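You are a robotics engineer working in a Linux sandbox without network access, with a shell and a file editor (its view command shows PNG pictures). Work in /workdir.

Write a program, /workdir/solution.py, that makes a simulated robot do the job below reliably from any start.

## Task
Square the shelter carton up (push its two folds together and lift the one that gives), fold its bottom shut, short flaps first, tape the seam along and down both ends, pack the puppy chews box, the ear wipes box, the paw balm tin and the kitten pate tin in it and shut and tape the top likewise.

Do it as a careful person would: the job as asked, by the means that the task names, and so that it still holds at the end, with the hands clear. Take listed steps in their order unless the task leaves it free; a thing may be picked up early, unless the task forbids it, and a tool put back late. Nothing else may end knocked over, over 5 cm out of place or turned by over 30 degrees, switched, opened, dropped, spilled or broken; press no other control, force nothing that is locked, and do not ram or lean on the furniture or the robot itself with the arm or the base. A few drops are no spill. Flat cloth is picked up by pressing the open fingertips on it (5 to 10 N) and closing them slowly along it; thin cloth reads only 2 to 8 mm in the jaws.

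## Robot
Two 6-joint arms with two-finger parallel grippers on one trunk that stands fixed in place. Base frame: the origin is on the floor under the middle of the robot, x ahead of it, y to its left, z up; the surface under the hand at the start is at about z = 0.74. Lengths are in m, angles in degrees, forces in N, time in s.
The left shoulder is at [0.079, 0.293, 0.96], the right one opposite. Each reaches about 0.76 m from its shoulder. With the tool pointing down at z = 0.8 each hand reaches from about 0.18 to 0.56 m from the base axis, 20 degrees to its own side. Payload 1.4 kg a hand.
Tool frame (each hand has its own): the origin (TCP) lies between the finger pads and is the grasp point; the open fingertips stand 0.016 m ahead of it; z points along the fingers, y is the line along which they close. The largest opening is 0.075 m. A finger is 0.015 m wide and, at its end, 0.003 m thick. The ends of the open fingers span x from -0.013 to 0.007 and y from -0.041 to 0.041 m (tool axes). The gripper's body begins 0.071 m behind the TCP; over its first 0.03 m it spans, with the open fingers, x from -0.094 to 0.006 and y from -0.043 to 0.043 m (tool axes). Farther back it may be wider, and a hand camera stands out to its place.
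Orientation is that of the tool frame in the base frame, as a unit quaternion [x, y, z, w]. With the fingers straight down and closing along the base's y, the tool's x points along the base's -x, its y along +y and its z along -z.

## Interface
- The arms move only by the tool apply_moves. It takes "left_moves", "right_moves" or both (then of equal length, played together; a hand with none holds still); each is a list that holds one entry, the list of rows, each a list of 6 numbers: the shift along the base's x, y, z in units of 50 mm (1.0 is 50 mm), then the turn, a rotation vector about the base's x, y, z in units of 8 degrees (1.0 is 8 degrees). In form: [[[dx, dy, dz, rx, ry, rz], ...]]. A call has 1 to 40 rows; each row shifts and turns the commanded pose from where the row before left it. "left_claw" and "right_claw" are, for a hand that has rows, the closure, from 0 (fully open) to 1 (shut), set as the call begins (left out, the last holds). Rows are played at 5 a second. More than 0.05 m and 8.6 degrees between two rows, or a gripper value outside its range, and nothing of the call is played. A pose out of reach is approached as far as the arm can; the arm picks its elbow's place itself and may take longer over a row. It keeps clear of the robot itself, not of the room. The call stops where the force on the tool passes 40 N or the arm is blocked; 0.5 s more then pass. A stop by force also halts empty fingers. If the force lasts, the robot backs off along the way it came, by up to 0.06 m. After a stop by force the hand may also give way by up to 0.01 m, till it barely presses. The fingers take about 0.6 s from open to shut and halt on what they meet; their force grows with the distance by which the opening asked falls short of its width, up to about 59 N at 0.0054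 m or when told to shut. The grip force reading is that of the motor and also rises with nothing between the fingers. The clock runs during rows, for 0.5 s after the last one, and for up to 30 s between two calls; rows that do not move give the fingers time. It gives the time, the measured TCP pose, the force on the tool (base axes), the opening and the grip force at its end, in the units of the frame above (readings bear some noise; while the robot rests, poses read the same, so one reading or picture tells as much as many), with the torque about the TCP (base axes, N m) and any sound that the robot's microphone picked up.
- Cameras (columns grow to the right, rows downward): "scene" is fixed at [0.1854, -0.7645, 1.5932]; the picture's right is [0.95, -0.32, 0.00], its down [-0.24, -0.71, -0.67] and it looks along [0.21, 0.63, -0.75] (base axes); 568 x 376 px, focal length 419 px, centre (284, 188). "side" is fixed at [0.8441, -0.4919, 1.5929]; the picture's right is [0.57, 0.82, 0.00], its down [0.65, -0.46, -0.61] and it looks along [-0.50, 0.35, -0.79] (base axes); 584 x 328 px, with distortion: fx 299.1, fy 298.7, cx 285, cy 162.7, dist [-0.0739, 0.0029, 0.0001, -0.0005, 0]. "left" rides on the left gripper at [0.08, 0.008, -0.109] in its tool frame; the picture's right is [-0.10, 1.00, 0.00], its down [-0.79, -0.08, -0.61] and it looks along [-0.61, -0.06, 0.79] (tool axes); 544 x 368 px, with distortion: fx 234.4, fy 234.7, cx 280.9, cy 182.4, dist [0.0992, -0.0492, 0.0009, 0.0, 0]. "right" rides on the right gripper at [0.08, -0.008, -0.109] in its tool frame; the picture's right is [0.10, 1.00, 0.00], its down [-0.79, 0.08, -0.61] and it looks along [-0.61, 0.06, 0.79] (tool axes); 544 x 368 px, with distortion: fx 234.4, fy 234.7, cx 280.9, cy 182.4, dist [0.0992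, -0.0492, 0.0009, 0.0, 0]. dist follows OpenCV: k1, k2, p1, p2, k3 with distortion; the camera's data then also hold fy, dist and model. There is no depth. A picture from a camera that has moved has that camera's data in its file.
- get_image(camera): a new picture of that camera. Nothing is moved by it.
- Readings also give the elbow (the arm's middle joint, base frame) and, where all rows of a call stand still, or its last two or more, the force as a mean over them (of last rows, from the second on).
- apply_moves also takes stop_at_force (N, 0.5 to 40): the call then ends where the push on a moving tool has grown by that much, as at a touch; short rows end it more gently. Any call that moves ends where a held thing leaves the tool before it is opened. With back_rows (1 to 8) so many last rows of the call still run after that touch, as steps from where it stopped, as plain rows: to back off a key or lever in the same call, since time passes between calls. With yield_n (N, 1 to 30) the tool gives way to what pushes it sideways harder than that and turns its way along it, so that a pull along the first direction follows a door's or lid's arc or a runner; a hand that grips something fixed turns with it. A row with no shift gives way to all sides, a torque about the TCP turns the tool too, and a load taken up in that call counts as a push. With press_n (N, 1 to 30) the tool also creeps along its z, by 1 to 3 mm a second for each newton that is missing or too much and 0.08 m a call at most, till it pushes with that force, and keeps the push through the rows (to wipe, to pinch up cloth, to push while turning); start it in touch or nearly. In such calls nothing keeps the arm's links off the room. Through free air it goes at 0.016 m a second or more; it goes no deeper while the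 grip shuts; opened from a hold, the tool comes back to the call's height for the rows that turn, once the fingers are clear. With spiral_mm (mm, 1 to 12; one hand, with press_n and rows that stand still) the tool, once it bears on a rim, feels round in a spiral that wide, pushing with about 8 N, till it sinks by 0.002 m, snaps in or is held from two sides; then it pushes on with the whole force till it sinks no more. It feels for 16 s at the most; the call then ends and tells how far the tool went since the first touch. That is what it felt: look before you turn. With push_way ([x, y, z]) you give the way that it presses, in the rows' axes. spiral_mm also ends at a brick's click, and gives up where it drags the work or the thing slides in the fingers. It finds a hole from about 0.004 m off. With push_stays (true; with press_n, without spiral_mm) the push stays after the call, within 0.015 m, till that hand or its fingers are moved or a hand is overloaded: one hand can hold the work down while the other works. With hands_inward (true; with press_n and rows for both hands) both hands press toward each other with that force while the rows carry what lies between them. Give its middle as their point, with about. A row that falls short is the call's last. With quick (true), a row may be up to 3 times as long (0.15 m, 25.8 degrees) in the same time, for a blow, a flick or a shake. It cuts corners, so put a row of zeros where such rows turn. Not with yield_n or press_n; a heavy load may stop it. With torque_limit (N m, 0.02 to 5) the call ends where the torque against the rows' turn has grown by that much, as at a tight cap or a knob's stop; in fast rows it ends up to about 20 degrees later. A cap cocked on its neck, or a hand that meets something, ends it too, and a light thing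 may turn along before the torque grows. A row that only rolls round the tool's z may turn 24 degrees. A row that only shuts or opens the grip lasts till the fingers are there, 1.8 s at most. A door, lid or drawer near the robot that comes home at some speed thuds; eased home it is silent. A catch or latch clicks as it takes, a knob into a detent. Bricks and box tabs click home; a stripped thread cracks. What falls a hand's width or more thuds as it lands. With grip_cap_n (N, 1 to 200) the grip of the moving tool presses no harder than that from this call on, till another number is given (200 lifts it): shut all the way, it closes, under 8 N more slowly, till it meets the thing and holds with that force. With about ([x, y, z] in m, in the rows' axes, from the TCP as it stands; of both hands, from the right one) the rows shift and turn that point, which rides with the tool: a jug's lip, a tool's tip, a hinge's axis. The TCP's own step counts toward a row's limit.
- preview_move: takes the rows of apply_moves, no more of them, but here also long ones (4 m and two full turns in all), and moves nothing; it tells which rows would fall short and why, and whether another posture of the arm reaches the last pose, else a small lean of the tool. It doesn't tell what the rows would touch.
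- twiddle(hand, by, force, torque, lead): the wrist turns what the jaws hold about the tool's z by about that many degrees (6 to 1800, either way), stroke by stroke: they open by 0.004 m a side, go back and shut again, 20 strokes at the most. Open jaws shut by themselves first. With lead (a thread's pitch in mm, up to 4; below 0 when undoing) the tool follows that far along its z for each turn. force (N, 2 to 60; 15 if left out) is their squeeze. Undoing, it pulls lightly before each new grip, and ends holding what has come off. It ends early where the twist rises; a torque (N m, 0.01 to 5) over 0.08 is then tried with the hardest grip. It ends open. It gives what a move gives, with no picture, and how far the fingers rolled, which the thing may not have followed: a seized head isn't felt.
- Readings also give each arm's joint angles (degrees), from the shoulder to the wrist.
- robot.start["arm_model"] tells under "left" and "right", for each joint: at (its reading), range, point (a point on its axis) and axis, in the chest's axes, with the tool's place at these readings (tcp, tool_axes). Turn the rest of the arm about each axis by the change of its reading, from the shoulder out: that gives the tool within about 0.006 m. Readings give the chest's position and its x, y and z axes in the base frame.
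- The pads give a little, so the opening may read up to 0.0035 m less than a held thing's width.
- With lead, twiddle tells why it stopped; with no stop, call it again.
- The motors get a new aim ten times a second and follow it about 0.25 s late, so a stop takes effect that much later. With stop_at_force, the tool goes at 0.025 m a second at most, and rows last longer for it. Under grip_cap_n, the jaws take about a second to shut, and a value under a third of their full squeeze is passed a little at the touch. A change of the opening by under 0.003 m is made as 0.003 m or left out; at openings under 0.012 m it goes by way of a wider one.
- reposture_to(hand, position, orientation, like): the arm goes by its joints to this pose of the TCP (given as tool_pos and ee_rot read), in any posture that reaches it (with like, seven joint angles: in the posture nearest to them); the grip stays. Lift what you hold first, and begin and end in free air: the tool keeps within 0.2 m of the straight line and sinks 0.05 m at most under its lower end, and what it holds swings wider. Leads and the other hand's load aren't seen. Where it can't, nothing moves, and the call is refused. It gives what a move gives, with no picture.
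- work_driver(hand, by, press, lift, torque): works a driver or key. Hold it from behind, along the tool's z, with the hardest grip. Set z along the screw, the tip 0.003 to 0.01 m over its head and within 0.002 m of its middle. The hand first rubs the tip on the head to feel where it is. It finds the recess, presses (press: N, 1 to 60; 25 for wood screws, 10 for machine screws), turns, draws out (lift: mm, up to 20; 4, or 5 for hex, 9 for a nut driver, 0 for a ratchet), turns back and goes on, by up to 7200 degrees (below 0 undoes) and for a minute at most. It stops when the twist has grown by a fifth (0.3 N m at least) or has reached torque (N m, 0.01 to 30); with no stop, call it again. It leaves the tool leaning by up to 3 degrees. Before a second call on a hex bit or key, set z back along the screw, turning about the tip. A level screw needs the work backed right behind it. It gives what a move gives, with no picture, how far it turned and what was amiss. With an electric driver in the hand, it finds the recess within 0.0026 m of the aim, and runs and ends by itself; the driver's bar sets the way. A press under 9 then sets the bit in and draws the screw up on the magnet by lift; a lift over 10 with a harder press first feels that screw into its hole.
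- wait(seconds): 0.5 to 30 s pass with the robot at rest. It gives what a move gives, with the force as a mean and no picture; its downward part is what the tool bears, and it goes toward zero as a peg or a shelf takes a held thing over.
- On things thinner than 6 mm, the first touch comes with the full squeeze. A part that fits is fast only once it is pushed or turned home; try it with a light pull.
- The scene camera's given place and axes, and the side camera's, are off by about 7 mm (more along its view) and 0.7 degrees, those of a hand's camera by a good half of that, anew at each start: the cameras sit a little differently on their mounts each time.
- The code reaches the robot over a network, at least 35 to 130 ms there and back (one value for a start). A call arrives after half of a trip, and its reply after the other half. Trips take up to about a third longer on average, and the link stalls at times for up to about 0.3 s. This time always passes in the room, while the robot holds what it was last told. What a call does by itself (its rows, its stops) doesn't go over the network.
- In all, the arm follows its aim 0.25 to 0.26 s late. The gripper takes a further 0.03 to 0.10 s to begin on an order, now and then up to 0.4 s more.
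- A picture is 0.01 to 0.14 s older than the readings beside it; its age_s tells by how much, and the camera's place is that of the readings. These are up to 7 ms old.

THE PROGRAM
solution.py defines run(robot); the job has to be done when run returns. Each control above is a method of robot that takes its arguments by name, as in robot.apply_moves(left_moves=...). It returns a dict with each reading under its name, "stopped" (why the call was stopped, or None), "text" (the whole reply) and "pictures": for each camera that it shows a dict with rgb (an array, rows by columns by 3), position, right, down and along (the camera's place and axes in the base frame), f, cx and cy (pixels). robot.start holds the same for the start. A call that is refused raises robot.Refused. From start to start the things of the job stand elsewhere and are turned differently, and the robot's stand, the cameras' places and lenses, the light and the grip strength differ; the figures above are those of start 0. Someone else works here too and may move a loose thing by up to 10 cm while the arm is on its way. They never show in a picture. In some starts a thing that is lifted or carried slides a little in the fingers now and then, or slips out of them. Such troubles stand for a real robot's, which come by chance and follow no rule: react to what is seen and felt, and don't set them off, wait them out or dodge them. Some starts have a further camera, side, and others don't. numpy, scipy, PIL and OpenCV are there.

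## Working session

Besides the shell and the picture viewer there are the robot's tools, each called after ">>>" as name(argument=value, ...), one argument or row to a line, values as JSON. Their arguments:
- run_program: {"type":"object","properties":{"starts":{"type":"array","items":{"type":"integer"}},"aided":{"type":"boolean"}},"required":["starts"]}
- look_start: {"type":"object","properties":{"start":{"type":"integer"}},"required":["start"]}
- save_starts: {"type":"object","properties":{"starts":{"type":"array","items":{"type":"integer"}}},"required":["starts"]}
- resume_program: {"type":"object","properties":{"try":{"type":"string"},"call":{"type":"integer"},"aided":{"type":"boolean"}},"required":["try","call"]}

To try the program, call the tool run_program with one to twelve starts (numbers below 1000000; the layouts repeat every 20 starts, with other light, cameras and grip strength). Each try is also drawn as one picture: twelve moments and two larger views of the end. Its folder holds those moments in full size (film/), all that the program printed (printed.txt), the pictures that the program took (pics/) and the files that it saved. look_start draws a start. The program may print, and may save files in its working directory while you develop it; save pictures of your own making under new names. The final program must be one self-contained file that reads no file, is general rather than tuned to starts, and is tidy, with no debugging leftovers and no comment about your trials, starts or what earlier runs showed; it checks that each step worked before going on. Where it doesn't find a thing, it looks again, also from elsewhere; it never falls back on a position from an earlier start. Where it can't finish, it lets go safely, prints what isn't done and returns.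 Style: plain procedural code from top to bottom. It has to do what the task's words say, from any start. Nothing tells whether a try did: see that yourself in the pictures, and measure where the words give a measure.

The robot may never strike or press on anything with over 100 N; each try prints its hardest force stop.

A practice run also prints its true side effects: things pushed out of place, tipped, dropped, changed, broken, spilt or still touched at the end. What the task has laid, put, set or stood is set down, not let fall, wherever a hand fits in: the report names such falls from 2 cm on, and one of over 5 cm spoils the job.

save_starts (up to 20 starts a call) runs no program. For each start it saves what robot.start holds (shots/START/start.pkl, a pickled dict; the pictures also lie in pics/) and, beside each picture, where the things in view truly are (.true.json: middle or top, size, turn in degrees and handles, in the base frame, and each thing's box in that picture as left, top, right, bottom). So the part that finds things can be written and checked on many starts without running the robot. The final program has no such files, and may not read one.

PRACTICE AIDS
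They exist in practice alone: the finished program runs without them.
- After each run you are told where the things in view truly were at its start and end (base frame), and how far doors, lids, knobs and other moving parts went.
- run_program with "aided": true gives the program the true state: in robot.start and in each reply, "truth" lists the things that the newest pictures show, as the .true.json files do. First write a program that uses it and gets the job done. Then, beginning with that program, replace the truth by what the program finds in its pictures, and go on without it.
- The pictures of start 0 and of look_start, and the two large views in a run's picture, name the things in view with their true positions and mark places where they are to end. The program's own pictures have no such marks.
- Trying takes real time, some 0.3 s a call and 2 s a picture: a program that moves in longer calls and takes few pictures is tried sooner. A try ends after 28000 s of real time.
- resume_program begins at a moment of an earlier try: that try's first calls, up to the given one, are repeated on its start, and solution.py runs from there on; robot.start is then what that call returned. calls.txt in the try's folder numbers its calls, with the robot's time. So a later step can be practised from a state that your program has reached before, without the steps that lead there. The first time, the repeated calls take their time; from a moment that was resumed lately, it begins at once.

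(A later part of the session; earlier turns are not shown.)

>>> run_program(
  starts=[600,601,602,603,604,605,606,607,608,609],
)

```text
start 600: the program ran to its end; ended at 1038 s after 488 calls; force stops 0; side effects: none; picture: runs/103_start600/film.png
truly, at the start (base frame, m): shelter carton middle [0.374, -0.13, 0.742], turned -113.0 degrees; puppy chews box middle [0.456, 0.196, 0.757], turned 136.0 degrees; shelter carton inside top [0.333, -0.113, 0.818], turned -113.0 degrees; ear wipes box middle [0.305, 0.231, 0.753], turned 132.0 degrees; paw balm tin middle [0.321, 0.087, 0.755], turned -167.0 degrees; kitten pate tin middle [0.426, 0.065, 0.757], turned 38.0 degrees; shelter carton left bottom flap middle [0.31, -0.064, 0.748], turned to 0.0 degrees (shut 90.0, open 0.0); shelter carton front bottom flap middle [0.293, -0.095, 0.742], turned to 0.0 degrees (shut 90.0, open 0.0); shelter carton left wall middle [0.388, -0.098, 0.748], turned to 2.0 degrees (shut 90.0, open 0.0); shelter carton back bottom flap middle [0.234, -0.233, 0.751], turned to 0.0 degrees (shut 90.0, open 0.0); shelter carton back wall middle [0.315, -0.268, 0.751], turned to 178.0 degrees (shut 90.0, open 0.0); shelter carton left top flap middle [0.466, -0.131, 0.748], turned to 0.0 degrees (shut 90.0, open 0.0); shelter carton front top flap middle [0.456, -0.165, 0.742], turned to 0.0 degrees (shut 90.0, open 0.0); treat tube middle [0.403, 0.371, 0.781], turned -85.0 degrees; treat tube middle [0.293, 0.377, 0.781], turned -88.0 degrees; shelter carton back top flap middle [0.397, -0.303, 0.751], turned to 0.0 degrees (shut 90.0, open 0.0)
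truly, at the end (base frame, m): shelter carton middle [0.472, -0.136, 0.792], turned -52.0 degrees; puppy chews box middle [0.41, -0.123, 0.764], turned 34.0 degrees; shelter carton inside top [0.411, -0.183, 0.748], turned -52.0 degrees; ear wipes box middle [0.469, -0.196, 0.76], turned 38.0 degrees; paw balm tin middle [0.366, -0.178, 0.762], turned 171.0 degrees; kitten pate tin middle [0.408, -0.22, 0.763], turned -110.0 degrees; shelter carton left top flap middle [0.366, -0.125, 0.839], turned to 90.0 degrees (shut 90.0, open 0.0); shelter carton left wall middle [0.343, -0.095, 0.792], turned to 89.5 degrees (shut 90.0, open 0.0); shelter carton back top flap middle [0.381, -0.207, 0.843], turned to 90.3 degrees (shut 90.0, open 0.0); shelter carton front top flap middle [0.442, -0.159, 0.843], turned to 90.3 degrees (shut 90.0, open 0.0); shelter carton back wall middle [0.351, -0.231, 0.792], turned to 90.5 degrees (shut 90.0, open 0.0); shelter carton left bottom flap middle [0.366, -0.125, 0.745], turned to 89.7 degrees (shut 90.0, open 0.0); shelter carton back bottom flap middle [0.381, -0.207, 0.742], turned to 90.0 degrees (shut 90.0, open 0.0); red tape gun middle [0.4, -0.503, 0.769], turned 7.0 degrees; wiring chart middle [0.674, -0.046, 0.873], turned 89.0 degrees
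truly, parts that move: shelter carton left bottom flap turns from 90 (shut) to 0 (open) degrees: 0 at the start, 0 to 155.3 on the way, 89.7 at the end; shelter carton front bottom flap turns from 90 (shut) to 0 (open) degrees: 0 at the start, -0.4 to 90.4 on the way, 90.1 at the end; shelter carton left wall turns from 90 (shut) to 0 (open) degrees: 2 at the start, 2 to 135 on the way, 89.5 at the end; shelter carton back bottom flap turns from 90 (shut) to 0 (open) degrees: 0 at the start, -0.7 to 90.4 on the way, 90 at the end; shelter carton back wall turns from 90 (shut) to 0 (open) degrees: 178 at the start, 45 to 178 on the way, 90.5 at the end; shelter carton left top flap turns from 90 (shut) to 0 (open) degrees: 0 at the start, -1.5 to 138.6 on the way, 90 at the end; shelter carton front top flap turns from 90 (shut) to 0 (open) degrees: 0 at the start, -0.2 to 90.3 on the way, 90.3 at the end; shelter carton back top flap turns from 90 (shut) to 0 (open) degrees: 0 at the start, -0.3 to 90.3 on the way, 90.3 at the end

start 601: the program ran to its end; ended at 1294 s after 593 calls; force stops 0; side effects: none; picture: runs/103_start601/film.png
truly, at the start (base frame, m): shelter carton middle [0.35, -0.124, 0.742], turned -125.0 degrees; puppy chews box middle [0.606, -0.095, 0.757], turned 137.0 degrees; shelter carton inside top [0.313, -0.099, 0.818], turned -125.0 degrees; ear wipes box middle [0.547, 0.02, 0.753], turned -105.0 degrees; paw balm tin middle [0.468, 0.097, 0.755], turned 69.0 degrees; kitten pate tin middle [0.505, -0.274, 0.757], turned 88.0 degrees; shelter carton back wall middle [0.264, -0.247, 0.751], turned to 178.0 degrees (shut 90.0, open 0.0); shelter carton back top flap middle [0.337, -0.298, 0.751], turned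 to 0.0 degrees (shut 90.0, open 0.0); shelter carton back bottom flap middle [0.191, -0.196, 0.751], turned to 0.0 degrees (shut 90.0, open 0.0); shelter carton front top flap middle [0.423, -0.175, 0.742], turned to 0.0 degrees (shut 90.0, open 0.0); shelter carton left wall middle [0.37, -0.095, 0.748], turned to 2.0 degrees (shut 90.0, open 0.0); shelter carton left top flap middle [0.44, -0.144, 0.748], turned to 0.0 degrees (shut 90.0, open 0.0); shelter carton left bottom flap middle [0.3, -0.047, 0.748], turned to 0.0 degrees (shut 90.0, open 0.0); shelter carton front bottom flap middle [0.277, -0.073, 0.742], turned to 0.0 degrees (shut 90.0, open 0.0); red tape gun middle [0.135, -0.513, 0.769], turned -19.0 degrees; wiring chart middle [0.607, -0.393, 0.873], turned 50.0 degrees
truly, at the end (base frame, m): shelter carton middle [0.418, -0.113, 0.792], turned -58.0 degrees; puppy chews box middle [0.363, -0.098, 0.764], turned -146.0 degrees; shelter carton inside top [0.353, -0.153, 0.748], turned -58.0 degrees; ear wipes box middle [0.413, -0.166, 0.76], turned -146.0 degrees; paw balm tin middle [0.306, -0.136, 0.762], turned 167.0 degrees; kitten pate tin middle [0.356, -0.187, 0.763], turned -29.0 degrees; shelter carton left top flap middle [0.315, -0.091, 0.839], turned to 90.1 degrees (shut 90.0, open 0.0); shelter carton left wall middle [0.294, -0.059, 0.792], turned to 89.6 degrees (shut 90.0, open 0.0); shelter carton back top flap middle [0.321, -0.175, 0.843], turned to 90.3 degrees (shut 90.0, open 0.0); shelter carton front top flap middle [0.386, -0.133, 0.843], turned to 90.3 degrees (shut 90.0, open 0.0); shelter carton left bottom flap middle [0.315, -0.091, 0.745], turned to 89.7 degrees (shut 90.0, open 0.0); shelter carton back wall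 middle [0.289, -0.195, 0.792], turned to 90.4 degrees (shut 90.0, open 0.0); shelter carton back bottom flap middle [0.321, -0.175, 0.742], turned to 90.0 degrees (shut 90.0, open 0.0); shelter carton front bottom flap middle [0.386, -0.133, 0.742], turned to 90.0 degrees (shut 90.0, open 0.0); leaflet middle [0.379, -0.662, 0.873], turned -130.0 degrees; red tape gun middle [0.129, -0.521, 0.769], turned -18.0 degrees
truly, parts that move: shelter carton back wall turns from 90 (shut) to 0 (open) degrees: 178 at the start, 45 to 178 on the way, 90.4 at the end; shelter carton back top flap turns from 90 (shut) to 0 (open) degrees: 0 at the start, -1.3 to 90.4 on the way, 90.3 at the end; shelter carton back bottom flap turns from 90 (shut) to 0 (open) degrees: 0 at the start, -1 to 90.3 on the way, 90 at the end; shelter carton front top flap turns from 90 (shut) to 0 (open) degrees: 0 at the start, -1.5 to 90.4 on the way, 90.3 at the end; shelter carton left wall turns from 90 (shut) to 0 (open) degrees: 2 at the start, 2 to 135 on the way, 89.6 at the end; shelter carton left top flap turns from 90 (shut) to 0 (open) degrees: 0 at the start, -1.5 to 138.6 on the way, 90.1 at the end; shelter carton left bottom flap turns from 90 (shut) to 0 (open) degrees: 0 at the start, 0 to 156 on the way, 89.7 at the end; shelter carton front bottom flap turns from 90 (shut) to 0 (open) degrees: 0 at the start, -0.4 to 90.4 on the way, 90 at the end

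start 602: the program ran to its end; ended at 1021 s after 495 calls; force stops 0; side effects: none; picture: runs/103_start602/film.png
truly, at the start (base frame, m): shelter carton middle [0.373, -0.189, 0.742], turned -109.0 degrees; puppy chews box middle [0.38, 0.032, 0.757], turned 7.0 degrees; shelter carton inside top [0.331, -0.174, 0.818], turned -109.0 degrees; ear wipes box middle [0.297, 0.158, 0.753], turned -58.0 degrees; paw balm tin middle [0.252, 0.057, 0.755], turned 100.0 degrees; kitten pate tin middle [0.497, 0.043, 0.757], turned 0.0 degrees; shelter carton left wall middle [0.385, -0.156, 0.748], turned to 2.0 degrees (shut 90.0, open 0.0); shelter carton front bottom flap middle [0.289, -0.159, 0.742], turned to 0.0 degrees (shut 90.0, open 0.0); shelter carton left bottom flap middle [0.305, -0.128, 0.748], turned to 0.0 degrees (shut 90.0, open 0.0); shelter carton back wall middle [0.323, -0.33, 0.751], turned to 178.0 degrees (shut 90.0, open 0.0); shelter carton back bottom flap middle [0.239, -0.301, 0.751], turned to 0.0 degrees (shut 90.0, open 0.0); treat tube middle [0.387, 0.28, 0.781], turned -86.0 degrees; shelter carton left top flap middle [0.465, -0.184, 0.748], turned to 0.0 degrees (shut 90.0, open 0.0); shelter carton front top flap middle [0.457, -0.219, 0.742], turned to 0.0 degrees (shut 90.0, open 0.0); treat tube middle [0.277, 0.289, 0.781], turned -89.0 degrees; shelter carton back top flap middle [0.407, -0.36, 0.751], turned to 0.0 degrees (shut 90.0, open 0.0)
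truly, at the end (base frame, m): shelter carton middle [0.447, -0.139, 0.792], turned -56.0 degrees; puppy chews box middle [0.39, -0.112, 0.764], turned -149.0 degrees; shelter carton inside top [0.384, -0.182, 0.748], turned -56.0 degrees; ear wipes box middle [0.438, -0.18, 0.759], turned -139.0 degrees; paw balm tin middle [0.341, -0.161, 0.762], turned 154.0 degrees; kitten pate tin middle [0.38, -0.21, 0.763], turned -87.0 degrees; shelter carton left top flap middle [0.343, -0.121, 0.839], turned to 90.0 degrees (shut 90.0, open 0.0); shelter carton left wall middle [0.321, -0.09, 0.792], turned to 89.4 degrees (shut 90.0, open 0.0); shelter carton back top flap middle [0.352, -0.205, 0.843], turned to 90.3 degrees (shut 90.0, open 0.0); shelter carton front top flap middle [0.416, -0.16, 0.843], turned to 90.3 degrees (shut 90.0, open 0.0); shelter carton left bottom flap middle [0.343, -0.121, 0.745], turned to 89.7 degrees (shut 90.0, open 0.0); shelter carton back wall middle [0.321, -0.226, 0.792], turned to 90.6 degrees (shut 90.0, open 0.0); shelter carton right top flap middle [0.425, -0.244, 0.839], turned to 90.0 degrees (shut 90.0, open 0.0); shelter carton back bottom flap middle [0.352, -0.205, 0.742], turned to 90.0 degrees (shut 90.0, open 0.0); shelter carton front bottom flap middle [0.416, -0.16, 0.742], turned to 90.0 degrees (shut 90.0, open 0.0); red tape gun middle [0.335, -0.54, 0.769], turned -1.0 degrees
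truly, parts that move: shelter carton left wall turns from 90 (shut) to 0 (open) degrees: 2 at the start, 2 to 135 on the way, 89.4 at the end; shelter carton front bottom flap turns from 90 (shut) to 0 (open) degrees: 0 at the start, -0.9 to 90.3 on the way, 90 at the end; shelter carton left bottom flap turns from 90 (shut) to 0 (open) degrees: 0 at the start, 0 to 155 on the way, 89.7 at the end; shelter carton back wall turns from 90 (shut) to 0 (open) degrees: 178 at the start, 45 to 178 on the way, 90.6 at the end; shelter carton back bottom flap turns from 90 (shut) to 0 (open) degrees: 0 at the start, -1.4 to 90.3 on the way, 90 at the end; shelter carton left top flap turns from 90 (shut) to 0 (open) degrees: 0 at the start, -1.5 to 138.6 on the way, 90 at the end; shelter carton front top flap turns from 90 (shut) to 0 (open) degrees: 0 at the start, -0.5 to 90.3 on the way, 90.3 at the end; shelter carton back top flap turns from 90 (shut) to 0 (open) degrees: 0 at the start, 0 to 90.3 on the way, 90.3 at the end

start 603: the program ran to its end; ended at 1056 s after 500 calls; force stops 0; side effects: none; picture: runs/103_start603/film.png
truly, at the start (base frame, m): shelter carton middle [0.4, -0.167, 0.742], turned -94.0 degrees; puppy chews box middle [0.404, 0.138, 0.757], turned -15.0 degrees; shelter carton inside top [0.356, -0.164, 0.818], turned -94.0 degrees; ear wipes box middle [0.523, -0.012, 0.753], turned -94.0 degrees; paw balm tin middle [0.52, 0.178, 0.755], turned -80.0 degrees; kitten pate tin middle [0.309, 0.133, 0.757], turned 27.0 degrees; keeper cap middle [0.368, 0.447, 0.749], turned -101.0 degrees; shelter carton left bottom flap middle [0.318, -0.126, 0.748], turned to 0.0 degrees (shut 90.0, open 0.0); shelter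 carton front bottom flap middle [0.312, -0.161, 0.742], turned to 0.0 degrees (shut 90.0, open 0.0); shelter carton left wall middle [0.402, -0.132, 0.748], turned to 2.0 degrees (shut 90.0, open 0.0); shelter carton back bottom flap middle [0.302, -0.311, 0.751], turned to 0.0 degrees (shut 90.0, open 0.0); shelter carton back wall middle [0.391, -0.316, 0.751], turned to 178.0 degrees (shut 90.0, open 0.0); shelter carton left top flap middle [0.487, -0.137, 0.748], turned to 0.0 degrees (shut 90.0, open 0.0); shelter carton front top flap middle [0.489, -0.173, 0.742], turned to 0.0 degrees (shut 90.0, open 0.0); treat tube middle [0.336, 0.308, 0.781], turned -91.0 degrees; spinner base middle [0.511, 0.543, 0.756], turned -94.0 degrees
truly, at the end (base frame, m): shelter carton middle [0.472, -0.134, 0.792], turned -53.0 degrees; puppy chews box middle [0.414, -0.11, 0.764], turned 34.0 degrees; shelter carton inside top [0.411, -0.18, 0.748], turned -53.0 degrees; ear wipes box middle [0.467, -0.173, 0.759], turned -135.0 degrees; paw balm tin middle [0.366, -0.163, 0.762], turned 177.0 degrees; kitten pate tin middle [0.414, -0.21, 0.763], turned -159.0 degrees; shelter carton left top flap middle [0.367, -0.122, 0.839], turned to 90.0 degrees (shut 90.0, open 0.0); shelter carton left wall middle [0.344, -0.092, 0.792], turned to 89.8 degrees (shut 90.0, open 0.0); shelter carton back top flap middle [0.381, -0.204, 0.843], turned to 90.3 degrees (shut 90.0, open 0.0); shelter carton front top flap middle [0.442, -0.157, 0.843], turned to 90.3 degrees (shut 90.0, open 0.0); shelter carton left bottom flap middle [0.367, -0.122, 0.745], turned to 89.7 degrees (shut 90.0, open 0.0); shelter carton back wall middle [0.35, -0.227, 0.792], turned to 90.2 degrees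 (shut 90.0, open 0.0); shelter carton right top flap middle [0.456, -0.239, 0.839], turned to 90.0 degrees (shut 90.0, open 0.0); shelter carton back bottom flap middle [0.381, -0.204, 0.742], turned to 90.0 degrees (shut 90.0, open 0.0); shelter carton front bottom flap middle [0.442, -0.157, 0.742], turned to 90.0 degrees (shut 90.0, open 0.0); shelter carton right wall middle [0.479, -0.27, 0.792], turned to 89.8 degrees (shut 90.0, open 0.0)
truly, parts that move: shelter carton left bottom flap turns from 90 (shut) to 0 (open) degrees: 0 at the start, 0 to 155.5 on the way, 89.7 at the end; shelter carton front bottom flap turns from 90 (shut) to 0 (open) degrees: 0 at the start, 0 to 90.4 on the way, 90 at the end; shelter carton left wall turns from 90 (shut) to 0 (open) degrees: 2 at the start, 2 to 135 on the way, 89.8 at the end; shelter carton back bottom flap turns from 90 (shut) to 0 (open) degrees: 0 at the start, 0 to 90.3 on the way, 90 at the end; shelter carton back wall turns from 90 (shut) to 0 (open) degrees: 178 at the start, 45 to 178 on the way, 90.2 at the end; shelter carton left top flap turns from 90 (shut) to 0 (open) degrees: 0 at the start, -2.5 to 138.5 on the way, 90 at the end; shelter carton front top flap turns from 90 (shut) to 0 (open) degrees: 0 at the start, -0.1 to 90.3 on the way, 90.3 at the end; shelter carton right bottom flap turns from 90 (shut) to 0 (open) degrees: -0 at the start, -0 to 155.2 on the way, 89.8 at the end

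start 604: the program ran to its end; ended at 561 s after 280 calls; force stops 0; side effects: shelter gun on the floor; picture: runs/103_start604/film.png
truly, at the start (base frame, m): shelter carton middle [0.431, -0.218, 0.742], turned -103.0 degrees; puppy chews box middle [0.358, -0.02, 0.757], turned -55.0 degrees; shelter carton inside top [0.388, -0.208, 0.818], turned -103.0 degrees; ear wipes box middle [0.491, 0.192, 0.753], turned 89.0 degrees; paw balm tin middle [0.407, 0.088, 0.755], turned -6.0 degrees; kitten pate tin middle [0.484, 0.015, 0.757], turned 65.0 degrees; shelter carton left bottom flap middle [0.357, -0.165, 0.748], turned to 0.0 degrees (shut 90.0, open 0.0); shelter carton front bottom flap middle [0.345, -0.198, 0.742], turned to 0.0 degrees (shut 90.0, open 0.0); shelter carton left wall middle [0.44, -0.184, 0.748], turned to 2.0 degrees (shut 90.0, open 0.0); shelter carton back bottom flap middle [0.311, -0.344, 0.751], turned to 0.0 degrees (shut 90.0, open 0.0); treat tube middle [0.391, 0.292, 0.781], turned -93.0 degrees; shelter carton back wall middle [0.397, -0.364, 0.751], turned to 178.0 degrees (shut 90.0, open 0.0); shelter carton right bottom flap middle [0.306, -0.379, 0.744], turned to -0.0 degrees (shut 90.0, open 0.0); shelter carton left top flap middle [0.522, -0.204, 0.748], turned to 0.0 degrees (shut 90.0, open 0.0); shelter carton front top flap middle [0.518, -0.239, 0.742], turned to 0.0 degrees (shut 90.0, open 0.0); shelter carton right wall middle [0.389, -0.399, 0.744], turned to 2.0 degrees (shut 90.0, open 0.0)
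truly, at the end (base frame, m): shelter carton middle [0.352, -0.232, 0.866], turned -52.0 degrees; puppy chews box middle [0.324, 0.039, 0.757], turned -55.0 degrees; shelter carton inside top [0.413, -0.185, 0.911], turned -52.0 degrees; ear wipes box middle [0.491, 0.192, 0.753], turned 89.0 degrees; paw balm tin middle [0.407, 0.088, 0.755], turned -6.0 degrees; kitten pate tin middle [0.482, 0.062, 0.757], turned 65.0 degrees; shelter carton front bottom flap middle [0.382, -0.209, 0.917], turned to 90.3 degrees (shut 90.0, open 0.0); shelter carton right bottom flap middle [0.458, -0.243, 0.913], turned to 90.0 degrees (shut 90.0, open 0.0); shelter carton right wall middle [0.482, -0.273, 0.866], turned to 89.8 degrees (shut 90.0, open 0.0); treat tube middle [0.391, 0.292, 0.781], turned -93.0 degrees
truly, parts that move: shelter carton left bottom flap turns from 90 (shut) to 0 (open) degrees: 0 at the start, 0 to 154.9 on the way, 90 at the end; shelter carton front bottom flap turns from 90 (shut) to 0 (open) degrees: 0 at the start, 0 to 90.4 on the way, 90.3 at the end; shelter carton left wall turns from 90 (shut) to 0 (open) degrees: 2 at the start, 2 to 135 on the way, 89.8 at the end; shelter carton back bottom flap turns from 90 (shut) to 0 (open) degrees: 0 at the start, 0 to 90.3 on the way, 90.3 at the end; shelter carton back wall turns from 90 (shut) to 0 (open) degrees: 178 at the start, 45 to 178 on the way, 90.2 at the end; shelter carton right bottom flap turns from 90 (shut) to 0 (open) degrees: -0 at the start, -0 to 154.3 on the way, 90 at the end; shelter carton left top flap turns from 90 (shut) to 0 (open) degrees: 0 at the start, 0 to 0 on the way, 0 at the end; shelter carton front top flap turns from 90 (shut) to 0 (open) degrees: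 0 at the start, -1.1 to 2.5 on the way, 0.7 at the end
Stopped: the fallen tape gun is not found. Not done: tape the bottom, lay the carton on its side, stand the carton upright, pack the puppy chews box, pack the ear wipes box, pack the paw balm tin, pack the kitten pate tin, fold the short top flaps, fold the long top flaps, turn the seam toward the gun, tape the top, put the tape gun back.

start 605: the program ran to its end; ended at 1218 s after 574 calls; force stops 2, the hardest at 42 N; side effects: none; picture: runs/103_start605/film.png
truly, at the start (base frame, m): shelter carton middle [0.391, -0.176, 0.742], turned -95.0 degrees; puppy chews box middle [0.329, 0.032, 0.757], turned 178.0 degrees; shelter carton inside top [0.347, -0.172, 0.818], turned -95.0 degrees; ear wipes box middle [0.45, 0.142, 0.753], turned -89.0 degrees; paw balm tin middle [0.562, 0.003, 0.755], turned 87.0 degrees; kitten pate tin middle [0.532, 0.102, 0.757], turned 172.0 degrees; keeper cap middle [0.372, 0.438, 0.749], turned -102.0 degrees; treat tube middle [0.337, 0.3, 0.781], turned -92.0 degrees; shelter carton front bottom flap middle [0.303, -0.169, 0.742], turned to 0.0 degrees (shut 90.0, open 0.0); shelter carton left bottom flap middle [0.31, -0.134, 0.748], turned to 0.0 degrees (shut 90.0, open 0.0); shelter carton left wall middle [0.394, -0.141, 0.748], turned to 2.0 degrees (shut 90.0, open 0.0); shelter carton back bottom flap middle [0.29, -0.318, 0.751], turned to 0.0 degrees (shut 90.0, open 0.0); shelter carton back wall middle [0.378, -0.326, 0.751], turned to 178.0 degrees (shut 90.0, open 0.0); treat tube middle [0.446, 0.286, 0.781], turned -89.0 degrees; shelter carton front top flap middle [0.48, -0.184, 0.742], turned to 0.0 degrees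 (shut 90.0, open 0.0); shelter carton left top flap middle [0.479, -0.149, 0.748], turned to 0.0 degrees (shut 90.0, open 0.0)
truly, at the end (base frame, m): shelter carton middle [0.475, -0.137, 0.792], turned -53.0 degrees; puppy chews box middle [0.416, -0.121, 0.764], turned 34.0 degrees; shelter carton inside top [0.413, -0.182, 0.748], turned -53.0 degrees; ear wipes box middle [0.471, -0.194, 0.76], turned -144.0 degrees; paw balm tin middle [0.368, -0.172, 0.762], turned 117.0 degrees; kitten pate tin middle [0.41, -0.218, 0.763], turned 88.0 degrees; red tape gun middle [0.451, -0.581, 0.767], turned 140.0 degrees; keeper cap middle [0.372, 0.438, 0.749], turned -102.0 degrees; treat tube middle [0.337, 0.3, 0.781], turned -92.0 degrees; forked post middle [0.403, 0.77, 0.749], turned -1.0 degrees; spinner base middle [0.518, 0.531, 0.756], turned -95.0 degrees; shelter carton back top flap middle [0.383, -0.207, 0.843], turned to 90.3 degrees (shut 90.0, open 0.0); shelter carton back wall middle [0.352, -0.229, 0.792], turned to 90.6 degrees (shut 90.0, open 0.0); shelter carton right top flap middle [0.457, -0.242, 0.839], turned to 90.8 degrees (shut 90.0, open 0.0); treat tube middle [0.446, 0.286, 0.781], turned -89.0 degrees
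truly, parts that move: shelter carton front bottom flap turns from 90 (shut) to 0 (open) degrees: 0 at the start, 0 to 90.4 on the way, 90 at the end; shelter carton left bottom flap turns from 90 (shut) to 0 (open) degrees: 0 at the start, 0 to 154.9 on the way, 89.7 at the end; shelter carton left wall turns from 90 (shut) to 0 (open) degrees: 2 at the start, 2 to 135 on the way, 89.4 at the end; shelter carton back bottom flap turns from 90 (shut) to 0 (open) degrees: 0 at the start, 0 to 90.4 on the way, 90 at the end; shelter carton back wall turns from 90 (shut) to 0 (open) degrees: 178 at the start, 45 to 178 on the way, 90.6 at the end; shelter carton front top flap turns from 90 (shut) to 0 (open) degrees: 0 at the start, -2.9 to 90.4 on the way, 90.4 at the end; shelter carton left top flap turns from 90 (shut) to 0 (open) degrees: 0 at the start, 0 to 138.6 on the way, 90.5 at the end; shelter carton back top flap turns from 90 (shut) to 0 (open) degrees: 0 at the start, -0.2 to 90.4 on the way, 90.3 at the end
Stopped: the fallen tape gun could not be laid straight. Not done: tape the top, put the tape gun back.

start 606: the program ran to its end; ended at 1177 s after 569 calls; force stops 0; side effects: none; picture: runs/103_start606/film.png
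truly, at the start (base frame, m): shelter carton middle [0.301, -0.112, 0.742], turned -93.0 degrees; puppy chews box middle [0.237, 0.05, 0.757], turned 89.0 degrees; shelter carton inside top [0.257, -0.11, 0.818], turned -93.0 degrees; ear wipes box middle [0.4, 0.222, 0.753], turned -54.0 degrees; paw balm tin middle [0.203, 0.237, 0.755], turned -23.0 degrees; kitten pate tin middle [0.334, 0.127, 0.757], turned 6.0 degrees; shelter carton left wall middle [0.303, -0.077, 0.748], turned to 2.0 degrees (shut 90.0, open 0.0); shelter carton left top flap middle [0.388, -0.081, 0.748], turned to 0.0 degrees (shut 90.0, open 0.0); shelter carton front top flap middle [0.39, -0.116, 0.742], turned to 0.0 degrees (shut 90.0, open 0.0); shelter carton left bottom flap middle [0.218, -0.073, 0.748], turned to 0.0 degrees (shut 90.0, open 0.0); shelter carton front bottom flap middle [0.213, -0.108, 0.742], turned to 0.0 degrees (shut 90.0, open 0.0); shelter carton back wall middle [0.294, -0.262, 0.751], turned to 178.0 degrees (shut 90.0, open 0.0); shelter carton back top flap middle [0.383, -0.266, 0.751], turned to 0.0 degrees (shut 90.0, open 0.0); shelter carton back bottom flap middle [0.205, -0.257, 0.751], turned to 0.0 degrees (shut 90.0, open 0.0); treat tube middle [0.355, 0.356, 0.781], turned -86.0 degrees; treat tube middle [0.246, 0.366, 0.781], turned -89.0 degrees
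truly, at the end (base frame, m): shelter carton middle [0.412, -0.167, 0.792], turned -61.0 degrees; puppy chews box middle [0.354, -0.158, 0.764], turned -149.0 degrees; shelter carton inside top [0.345, -0.205, 0.748], turned -61.0 degrees; ear wipes box middle [0.412, -0.234, 0.76], turned 32.0 degrees; paw balm tin middle [0.307, -0.19, 0.762], turned 106.0 degrees; kitten pate tin middle [0.339, -0.24, 0.763], turned -145.0 degrees; shelter carton left top flap middle [0.31, -0.141, 0.838], turned to 91.9 degrees (shut 90.0, open 0.0); shelter carton left wall middle [0.291, -0.108, 0.792], turned to 89.3 degrees (shut 90.0, open 0.0); shelter carton back top flap middle [0.312, -0.225, 0.843], turned to 90.5 degrees (shut 90.0, open 0.0); shelter carton front top flap middle [0.379, -0.186, 0.843], turned to 90.4 degrees (shut 90.0, open 0.0); shelter carton left bottom flap middle [0.31, -0.141, 0.745], turned to 89.7 degrees (shut 90.0, open 0.0); shelter carton back wall middle [0.279, -0.244, 0.792], turned to 90.7 degrees (shut 90.0, open 0.0); shelter carton back bottom flap middle [0.312, -0.225, 0.742], turned to 90.0 degrees (shut 90.0, open 0.0); shelter carton front bottom flap middle [0.379, -0.186, 0.742], turned to 90.0 degrees (shut 90.0, open 0.0); shelter carton right wall middle [0.4, -0.303, 0.792], turned to 89.3 degrees (shut 90.0, open 0.0); red tape gun middle [0.32, -0.439, 0.769], turned 6.0 degrees
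truly, parts that move: shelter carton left wall turns from 90 (shut) to 0 (open) degrees: 2 at the start, 2 to 135 on the way, 89.3 at the end; shelter carton left top flap turns from 90 (shut) to 0 (open) degrees: 0 at the start, -1.5 to 138.7 on the way, 91.9 at the end; shelter carton front top flap turns from 90 (shut) to 0 (open) degrees: 0 at the start, -4.7 to 90.5 on the way, 90.4 at the end; shelter carton left bottom flap turns from 90 (shut) to 0 (open) degrees: 0 at the start, 0 to 153.4 on the way, 89.7 at the end; shelter carton front bottom flap turns from 90 (shut) to 0 (open) degrees: 0 at the start, 0 to 90.4 on the way, 90 at the end; shelter carton back wall turns from 90 (shut) to 0 (open) degrees: 178 at the start, 45 to 178 on the way, 90.7 at the end; shelter carton back top flap turns from 90 (shut) to 0 (open) degrees: 0 at the start, 0 to 90.6 on the way, 90.5 at the end; shelter carton back bottom flap turns from 90 (shut) to 0 (open) degrees: 0 at the start, 0 to 90.3 on the way, 90 at the end

start 607: the program ran to its end; ended at 1172 s after 565 calls; force stops 0; side effects: none; picture: runs/103_start607/film.png
truly, at the start (base frame, m): shelter carton middle [0.516, -0.138, 0.742], turned -97.0 degrees; puppy chews box middle [0.479, 0.075, 0.757], turned -114.0 degrees; shelter carton inside top [0.472, -0.133, 0.818], turned -97.0 degrees; ear wipes box middle [0.486, 0.164, 0.753], turned -105.0 degrees; paw balm tin middle [0.602, 0.156, 0.755], turned -83.0 degrees; kitten pate tin middle [0.584, 0.04, 0.757], turned 65.0 degrees; shelter carton back bottom flap middle [0.411, -0.277, 0.751], turned to 0.0 degrees (shut 90.0, open 0.0); shelter carton front bottom flap middle [0.428, -0.128, 0.742], turned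 to 0.0 degrees (shut 90.0, open 0.0); shelter carton right bottom flap middle [0.411, -0.312, 0.744], turned to -0.0 degrees (shut 90.0, open 0.0); shelter carton left bottom flap middle [0.436, -0.094, 0.748], turned to 0.0 degrees (shut 90.0, open 0.0); shelter carton back wall middle [0.499, -0.287, 0.751], turned to 178.0 degrees (shut 90.0, open 0.0); shelter carton right wall middle [0.495, -0.322, 0.744], turned to 2.0 degrees (shut 90.0, open 0.0); shelter carton left wall middle [0.52, -0.103, 0.748], turned to 2.0 degrees (shut 90.0, open 0.0); shelter carton back top flap middle [0.588, -0.297, 0.751], turned to 0.0 degrees (shut 90.0, open 0.0); treat tube middle [0.49, 0.347, 0.781], turned -90.0 degrees; shelter carton front top flap middle [0.605, -0.148, 0.742], turned to 0.0 degrees (shut 90.0, open 0.0)
truly, at the end (base frame, m): shelter carton middle [0.545, -0.149, 0.792], turned -51.0 degrees; puppy chews box middle [0.491, -0.13, 0.764], turned 38.0 degrees; shelter carton inside top [0.485, -0.197, 0.748], turned -51.0 degrees; ear wipes box middle [0.547, -0.201, 0.76], turned -144.0 degrees; paw balm tin middle [0.443, -0.185, 0.762], turned -52.0 degrees; kitten pate tin middle [0.493, -0.227, 0.763], turned -21.0 degrees; shelter carton left top flap middle [0.439, -0.14, 0.839], turned to 90.0 degrees (shut 90.0, open 0.0); shelter carton left wall middle [0.415, -0.11, 0.792], turned to 89.4 degrees (shut 90.0, open 0.0); shelter carton back top flap middle [0.456, -0.222, 0.843], turned to 90.3 degrees (shut 90.0, open 0.0); shelter carton front top flap middle [0.515, -0.173, 0.843], turned to 90.3 degrees (shut 90.0, open 0.0); shelter carton left bottom flap middle [0.439, -0.14, 0.745], turned to 89.7 degrees (shut 90.0, open 0.0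); shelter carton back wall middle [0.426, -0.246, 0.792], turned to 90.6 degrees (shut 90.0, open 0.0); shelter carton right top flap middle [0.531, -0.255, 0.839], turned to 90.3 degrees (shut 90.0, open 0.0); shelter carton back bottom flap middle [0.456, -0.222, 0.742], turned to 90.0 degrees (shut 90.0, open 0.0); shelter carton front bottom flap middle [0.515, -0.173, 0.742], turned to 90.0 degrees (shut 90.0, open 0.0); shelter carton right wall middle [0.556, -0.284, 0.792], turned to 89.4 degrees (shut 90.0, open 0.0)
truly, parts that move: shelter carton back bottom flap turns from 90 (shut) to 0 (open) degrees: 0 at the start, -1.5 to 90.4 on the way, 90 at the end; shelter carton front bottom flap turns from 90 (shut) to 0 (open) degrees: 0 at the start, -1.5 to 90.4 on the way, 90 at the end; shelter carton right bottom flap turns from 90 (shut) to 0 (open) degrees: -0 at the start, -0 to 155 on the way, 89.8 at the end; shelter carton left bottom flap turns from 90 (shut) to 0 (open) degrees: 0 at the start, 0 to 156 on the way, 89.7 at the end; shelter carton back wall turns from 90 (shut) to 0 (open) degrees: 178 at the start, 45 to 178 on the way, 90.6 at the end; shelter carton right wall turns from 90 (shut) to 0 (open) degrees: 2 at the start, 2 to 135 on the way, 89.4 at the end; shelter carton left wall turns from 90 (shut) to 0 (open) degrees: 2 at the start, 2 to 135 on the way, 89.4 at the end; shelter carton back top flap turns from 90 (shut) to 0 (open) degrees: 0 at the start, -0.1 to 90.4 on the way, 90.3 at the end

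start 608: the program ran to its end; ended at 751 s after 337 calls; force stops 0; side effects: none; picture: runs/103_start608/film.png
truly, at the start (base frame, m): shelter carton middle [0.333, -0.142, 0.742], turned -89.0 degrees; puppy chews box middle [0.199, 0.058, 0.757], turned 163.0 degrees; shelter carton inside top [0.288, -0.143, 0.818], turned -89.0 degrees; ear wipes box middle [0.359, 0.176, 0.753], turned 116.0 degrees; paw balm tin middle [0.311, 0.051, 0.755], turned -9.0 degrees; kitten pate tin middle [0.407, 0.045, 0.757], turned -16.0 degrees; shelter carton left wall middle [0.332, -0.107, 0.748], turned to 2.0 degrees (shut 90.0, open 0.0); shelter carton left bottom flap middle [0.248, -0.109, 0.748], turned to 0.0 degrees (shut 90.0, open 0.0); shelter carton front bottom flap middle [0.244, -0.144, 0.742], turned to 0.0 degrees (shut 90.0, open 0.0); shelter carton left top flap middle [0.417, -0.105, 0.748], turned to 0.0 degrees (shut 90.0, open 0.0); shelter carton front top flap middle [0.422, -0.14, 0.742], turned to 0.0 degrees (shut 90.0, open 0.0); shelter carton back wall middle [0.336, -0.292, 0.751], turned to 178.0 degrees (shut 90.0, open 0.0); shelter carton back bottom flap middle [0.247, -0.294, 0.751], turned to 0.0 degrees (shut 90.0, open 0.0); shelter carton back top flap middle [0.425, -0.29, 0.751], turned to 0.0 degrees (shut 90.0, open 0.0); treat tube middle [0.322, 0.353, 0.781], turned -82.0 degrees; treat tube middle [0.432, 0.336, 0.781], turned -96.0 degrees
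truly, at the end (base frame, m): shelter carton middle [0.446, -0.181, 0.792], turned -108.0 degrees; ear wipes box middle [0.359, 0.176, 0.753], turned 116.0 degrees; paw balm tin middle [0.311, 0.051, 0.755], turned -9.0 degrees; kitten pate tin middle [0.3, 0.12, 0.757], turned -46.0 degrees; keeper cap middle [0.231, 0.496, 0.749], turned -95.0 degrees; red tape gun middle [0.341, -0.574, 0.769], turned 21.0 degrees; spinner base middle [0.365, 0.605, 0.756], turned -88.0 degrees; treat tube middle [0.212, 0.355, 0.781], turned -85.0 degrees; treat tube middle [0.322, 0.353, 0.781], turned -82.0 degrees; shelter carton right top flap middle [0.338, -0.264, 0.877], turned to -0.0 degrees (shut 90.0, open 0.0); treat tube middle [0.432, 0.336, 0.781], turned -96.0 degrees; forked post middle [0.224, 0.83, 0.749], turned 6.0 degrees; shelter carton right wall middle [0.338, -0.264, 0.792], turned to 89.0 degrees (shut 90.0, open 0.0); forked post middle [0.389, 0.828, 0.749], turned 0.0 degrees; leaflet middle [0.586, 0.725, 0.873], turned -88.0 degrees
truly, parts that move: shelter carton left wall turns from 90 (shut) to 0 (open) degrees: 2 at the start, 2 to 135 on the way, 89 at the end; shelter carton left bottom flap turns from 90 (shut) to 0 (open) degrees: 0 at the start, 0 to 154.9 on the way, 89.9 at the end; shelter carton front bottom flap turns from 90 (shut) to 0 (open) degrees: 0 at the start, 0 to 90.4 on the way, 90.2 at the end; shelter carton left top flap turns from 90 (shut) to 0 (open) degrees: 0 at the start, -1.4 to 0 on the way, -1.4 at the end; shelter carton front top flap turns from 90 (shut) to 0 (open) degrees: 0 at the start, -0.6 to 3.4 on the way, 0.6 at the end; shelter carton back wall turns from 90 (shut) to 0 (open) degrees: 178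 at the start, 45 to 178 on the way, 91 at the end; shelter carton back bottom flap turns from 90 (shut) to 0 (open) degrees: 0 at the start, 0 to 90.3 on the way, 90.2 at the end; shelter carton back top flap turns from 90 (shut) to 0 (open) degrees: 0 at the start, -0.2 to 2.6 on the way, 1.3 at the end
Stopped: no posture to reach into the carton. Not done: pack the ear wipes box, pack the paw balm tin, pack the kitten pate tin, fold the short top flaps, fold the long top flaps, turn the seam toward the gun, tape the top, put the tape gun back.

start 609: the program ran to its end; ended at 1361 s after 623 calls; force stops 0; side effects: none; picture: runs/103_start609/film.png
truly, at the start (base frame, m): shelter carton middle [0.503, -0.065, 0.742], turned -108.0 degrees; puppy chews box middle [0.471, 0.225, 0.757], turned 22.0 degrees; shelter carton inside top [0.461, -0.051, 0.818], turned -108.0 degrees; ear wipes box middle [0.618, 0.245, 0.753], turned 81.0 degrees; paw balm tin middle [0.383, 0.169, 0.755], turned -66.0 degrees; kitten pate tin middle [0.621, 0.147, 0.757], turned -138.0 degrees; shelter carton front bottom flap middle [0.419, -0.037, 0.742], turned to 0.0 degrees (shut 90.0, open 0.0); shelter carton back bottom flap middle [0.372, -0.18, 0.751], turned to 0.0 degrees (shut 90.0, open 0.0); shelter carton left bottom flap middle [0.433, -0.005, 0.748], turned to 0.0 degrees (shut 90.0, open 0.0); shelter carton right bottom flap middle [0.365, -0.214, 0.744], turned to -0.0 degrees (shut 90.0, open 0.0); shelter carton back wall middle [0.456, -0.207, 0.751], turned to 178.0 degrees (shut 90.0, open 0.0); shelter carton left wall middle [0.514, -0.032, 0.748], turned to 2.0 degrees (shut 90.0, open 0.0); shelter carton right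 wall middle [0.445, -0.241, 0.744], turned to 2.0 degrees (shut 90.0, open 0.0); treat tube middle [0.381, 0.375, 0.781], turned -83.0 degrees; shelter carton front top flap middle [0.587, -0.093, 0.742], turned to 0.0 degrees (shut 90.0, open 0.0); shelter carton back top flap middle [0.541, -0.235, 0.751], turned to 0.0 degrees (shut 90.0, open 0.0)
truly, at the end (base frame, m): shelter carton middle [0.5, -0.134, 0.792], turned -50.0 degrees; puppy chews box middle [0.445, -0.119, 0.764], turned -143.0 degrees; shelter carton inside top [0.441, -0.183, 0.748], turned -50.0 degrees; ear wipes box middle [0.502, -0.188, 0.76], turned 39.0 degrees; paw balm tin middle [0.402, -0.174, 0.762], turned -13.0 degrees; kitten pate tin middle [0.443, -0.221, 0.763], turned 85.0 degrees; shelter carton left top flap middle [0.395, -0.127, 0.839], turned to 90.0 degrees (shut 90.0, open 0.0); shelter carton left wall middle [0.37, -0.098, 0.792], turned to 89.4 degrees (shut 90.0, open 0.0); shelter carton back top flap middle [0.412, -0.209, 0.843], turned to 90.3 degrees (shut 90.0, open 0.0); shelter carton front top flap middle [0.471, -0.159, 0.843], turned to 90.3 degrees (shut 90.0, open 0.0); shelter carton left bottom flap middle [0.395, -0.127, 0.745], turned to 89.7 degrees (shut 90.0, open 0.0); shelter carton back wall middle [0.382, -0.233, 0.792], turned to 90.6 degrees (shut 90.0, open 0.0); shelter carton right top flap middle [0.488, -0.241, 0.839], turned to 90.0 degrees (shut 90.0, open 0.0); shelter carton back bottom flap middle [0.412, -0.209, 0.742], turned to 90.0 degrees (shut 90.0, open 0.0); shelter carton front bottom flap middle [0.471, -0.159, 0.742], turned to 90.0 degrees (shut 90.0, open 0.0); shelter carton right wall middle [0.512, -0.27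, 0.792], turned to 89.4 degrees (shut 90.0, open 0.0)
truly, parts that move: shelter carton front bottom flap turns from 90 (shut) to 0 (open) degrees: 0 at the start, -1.3 to 90.4 on the way, 90 at the end; shelter carton back bottom flap turns from 90 (shut) to 0 (open) degrees: 0 at the start, -1.5 to 90.3 on the way, 90 at the end; shelter carton left bottom flap turns from 90 (shut) to 0 (open) degrees: 0 at the start, 0 to 155.7 on the way, 89.7 at the end; shelter carton right bottom flap turns from 90 (shut) to 0 (open) degrees: -0 at the start, -0 to 153.7 on the way, 89.7 at the end; shelter carton back wall turns from 90 (shut) to 0 (open) degrees: 178 at the start, 45 to 178 on the way, 90.6 at the end; shelter carton left wall turns from 90 (shut) to 0 (open) degrees: 2 at the start, 2 to 135 on the way, 89.4 at the end; shelter carton right wall turns from 90 (shut) to 0 (open) degrees: 2 at the start, 2 to 135 on the way, 89.4 at the end; shelter carton front top flap turns from 90 (shut) to 0 (open) degrees: 0 at the start, -2.5 to 90.3 on the way, 90.3 at the end
```

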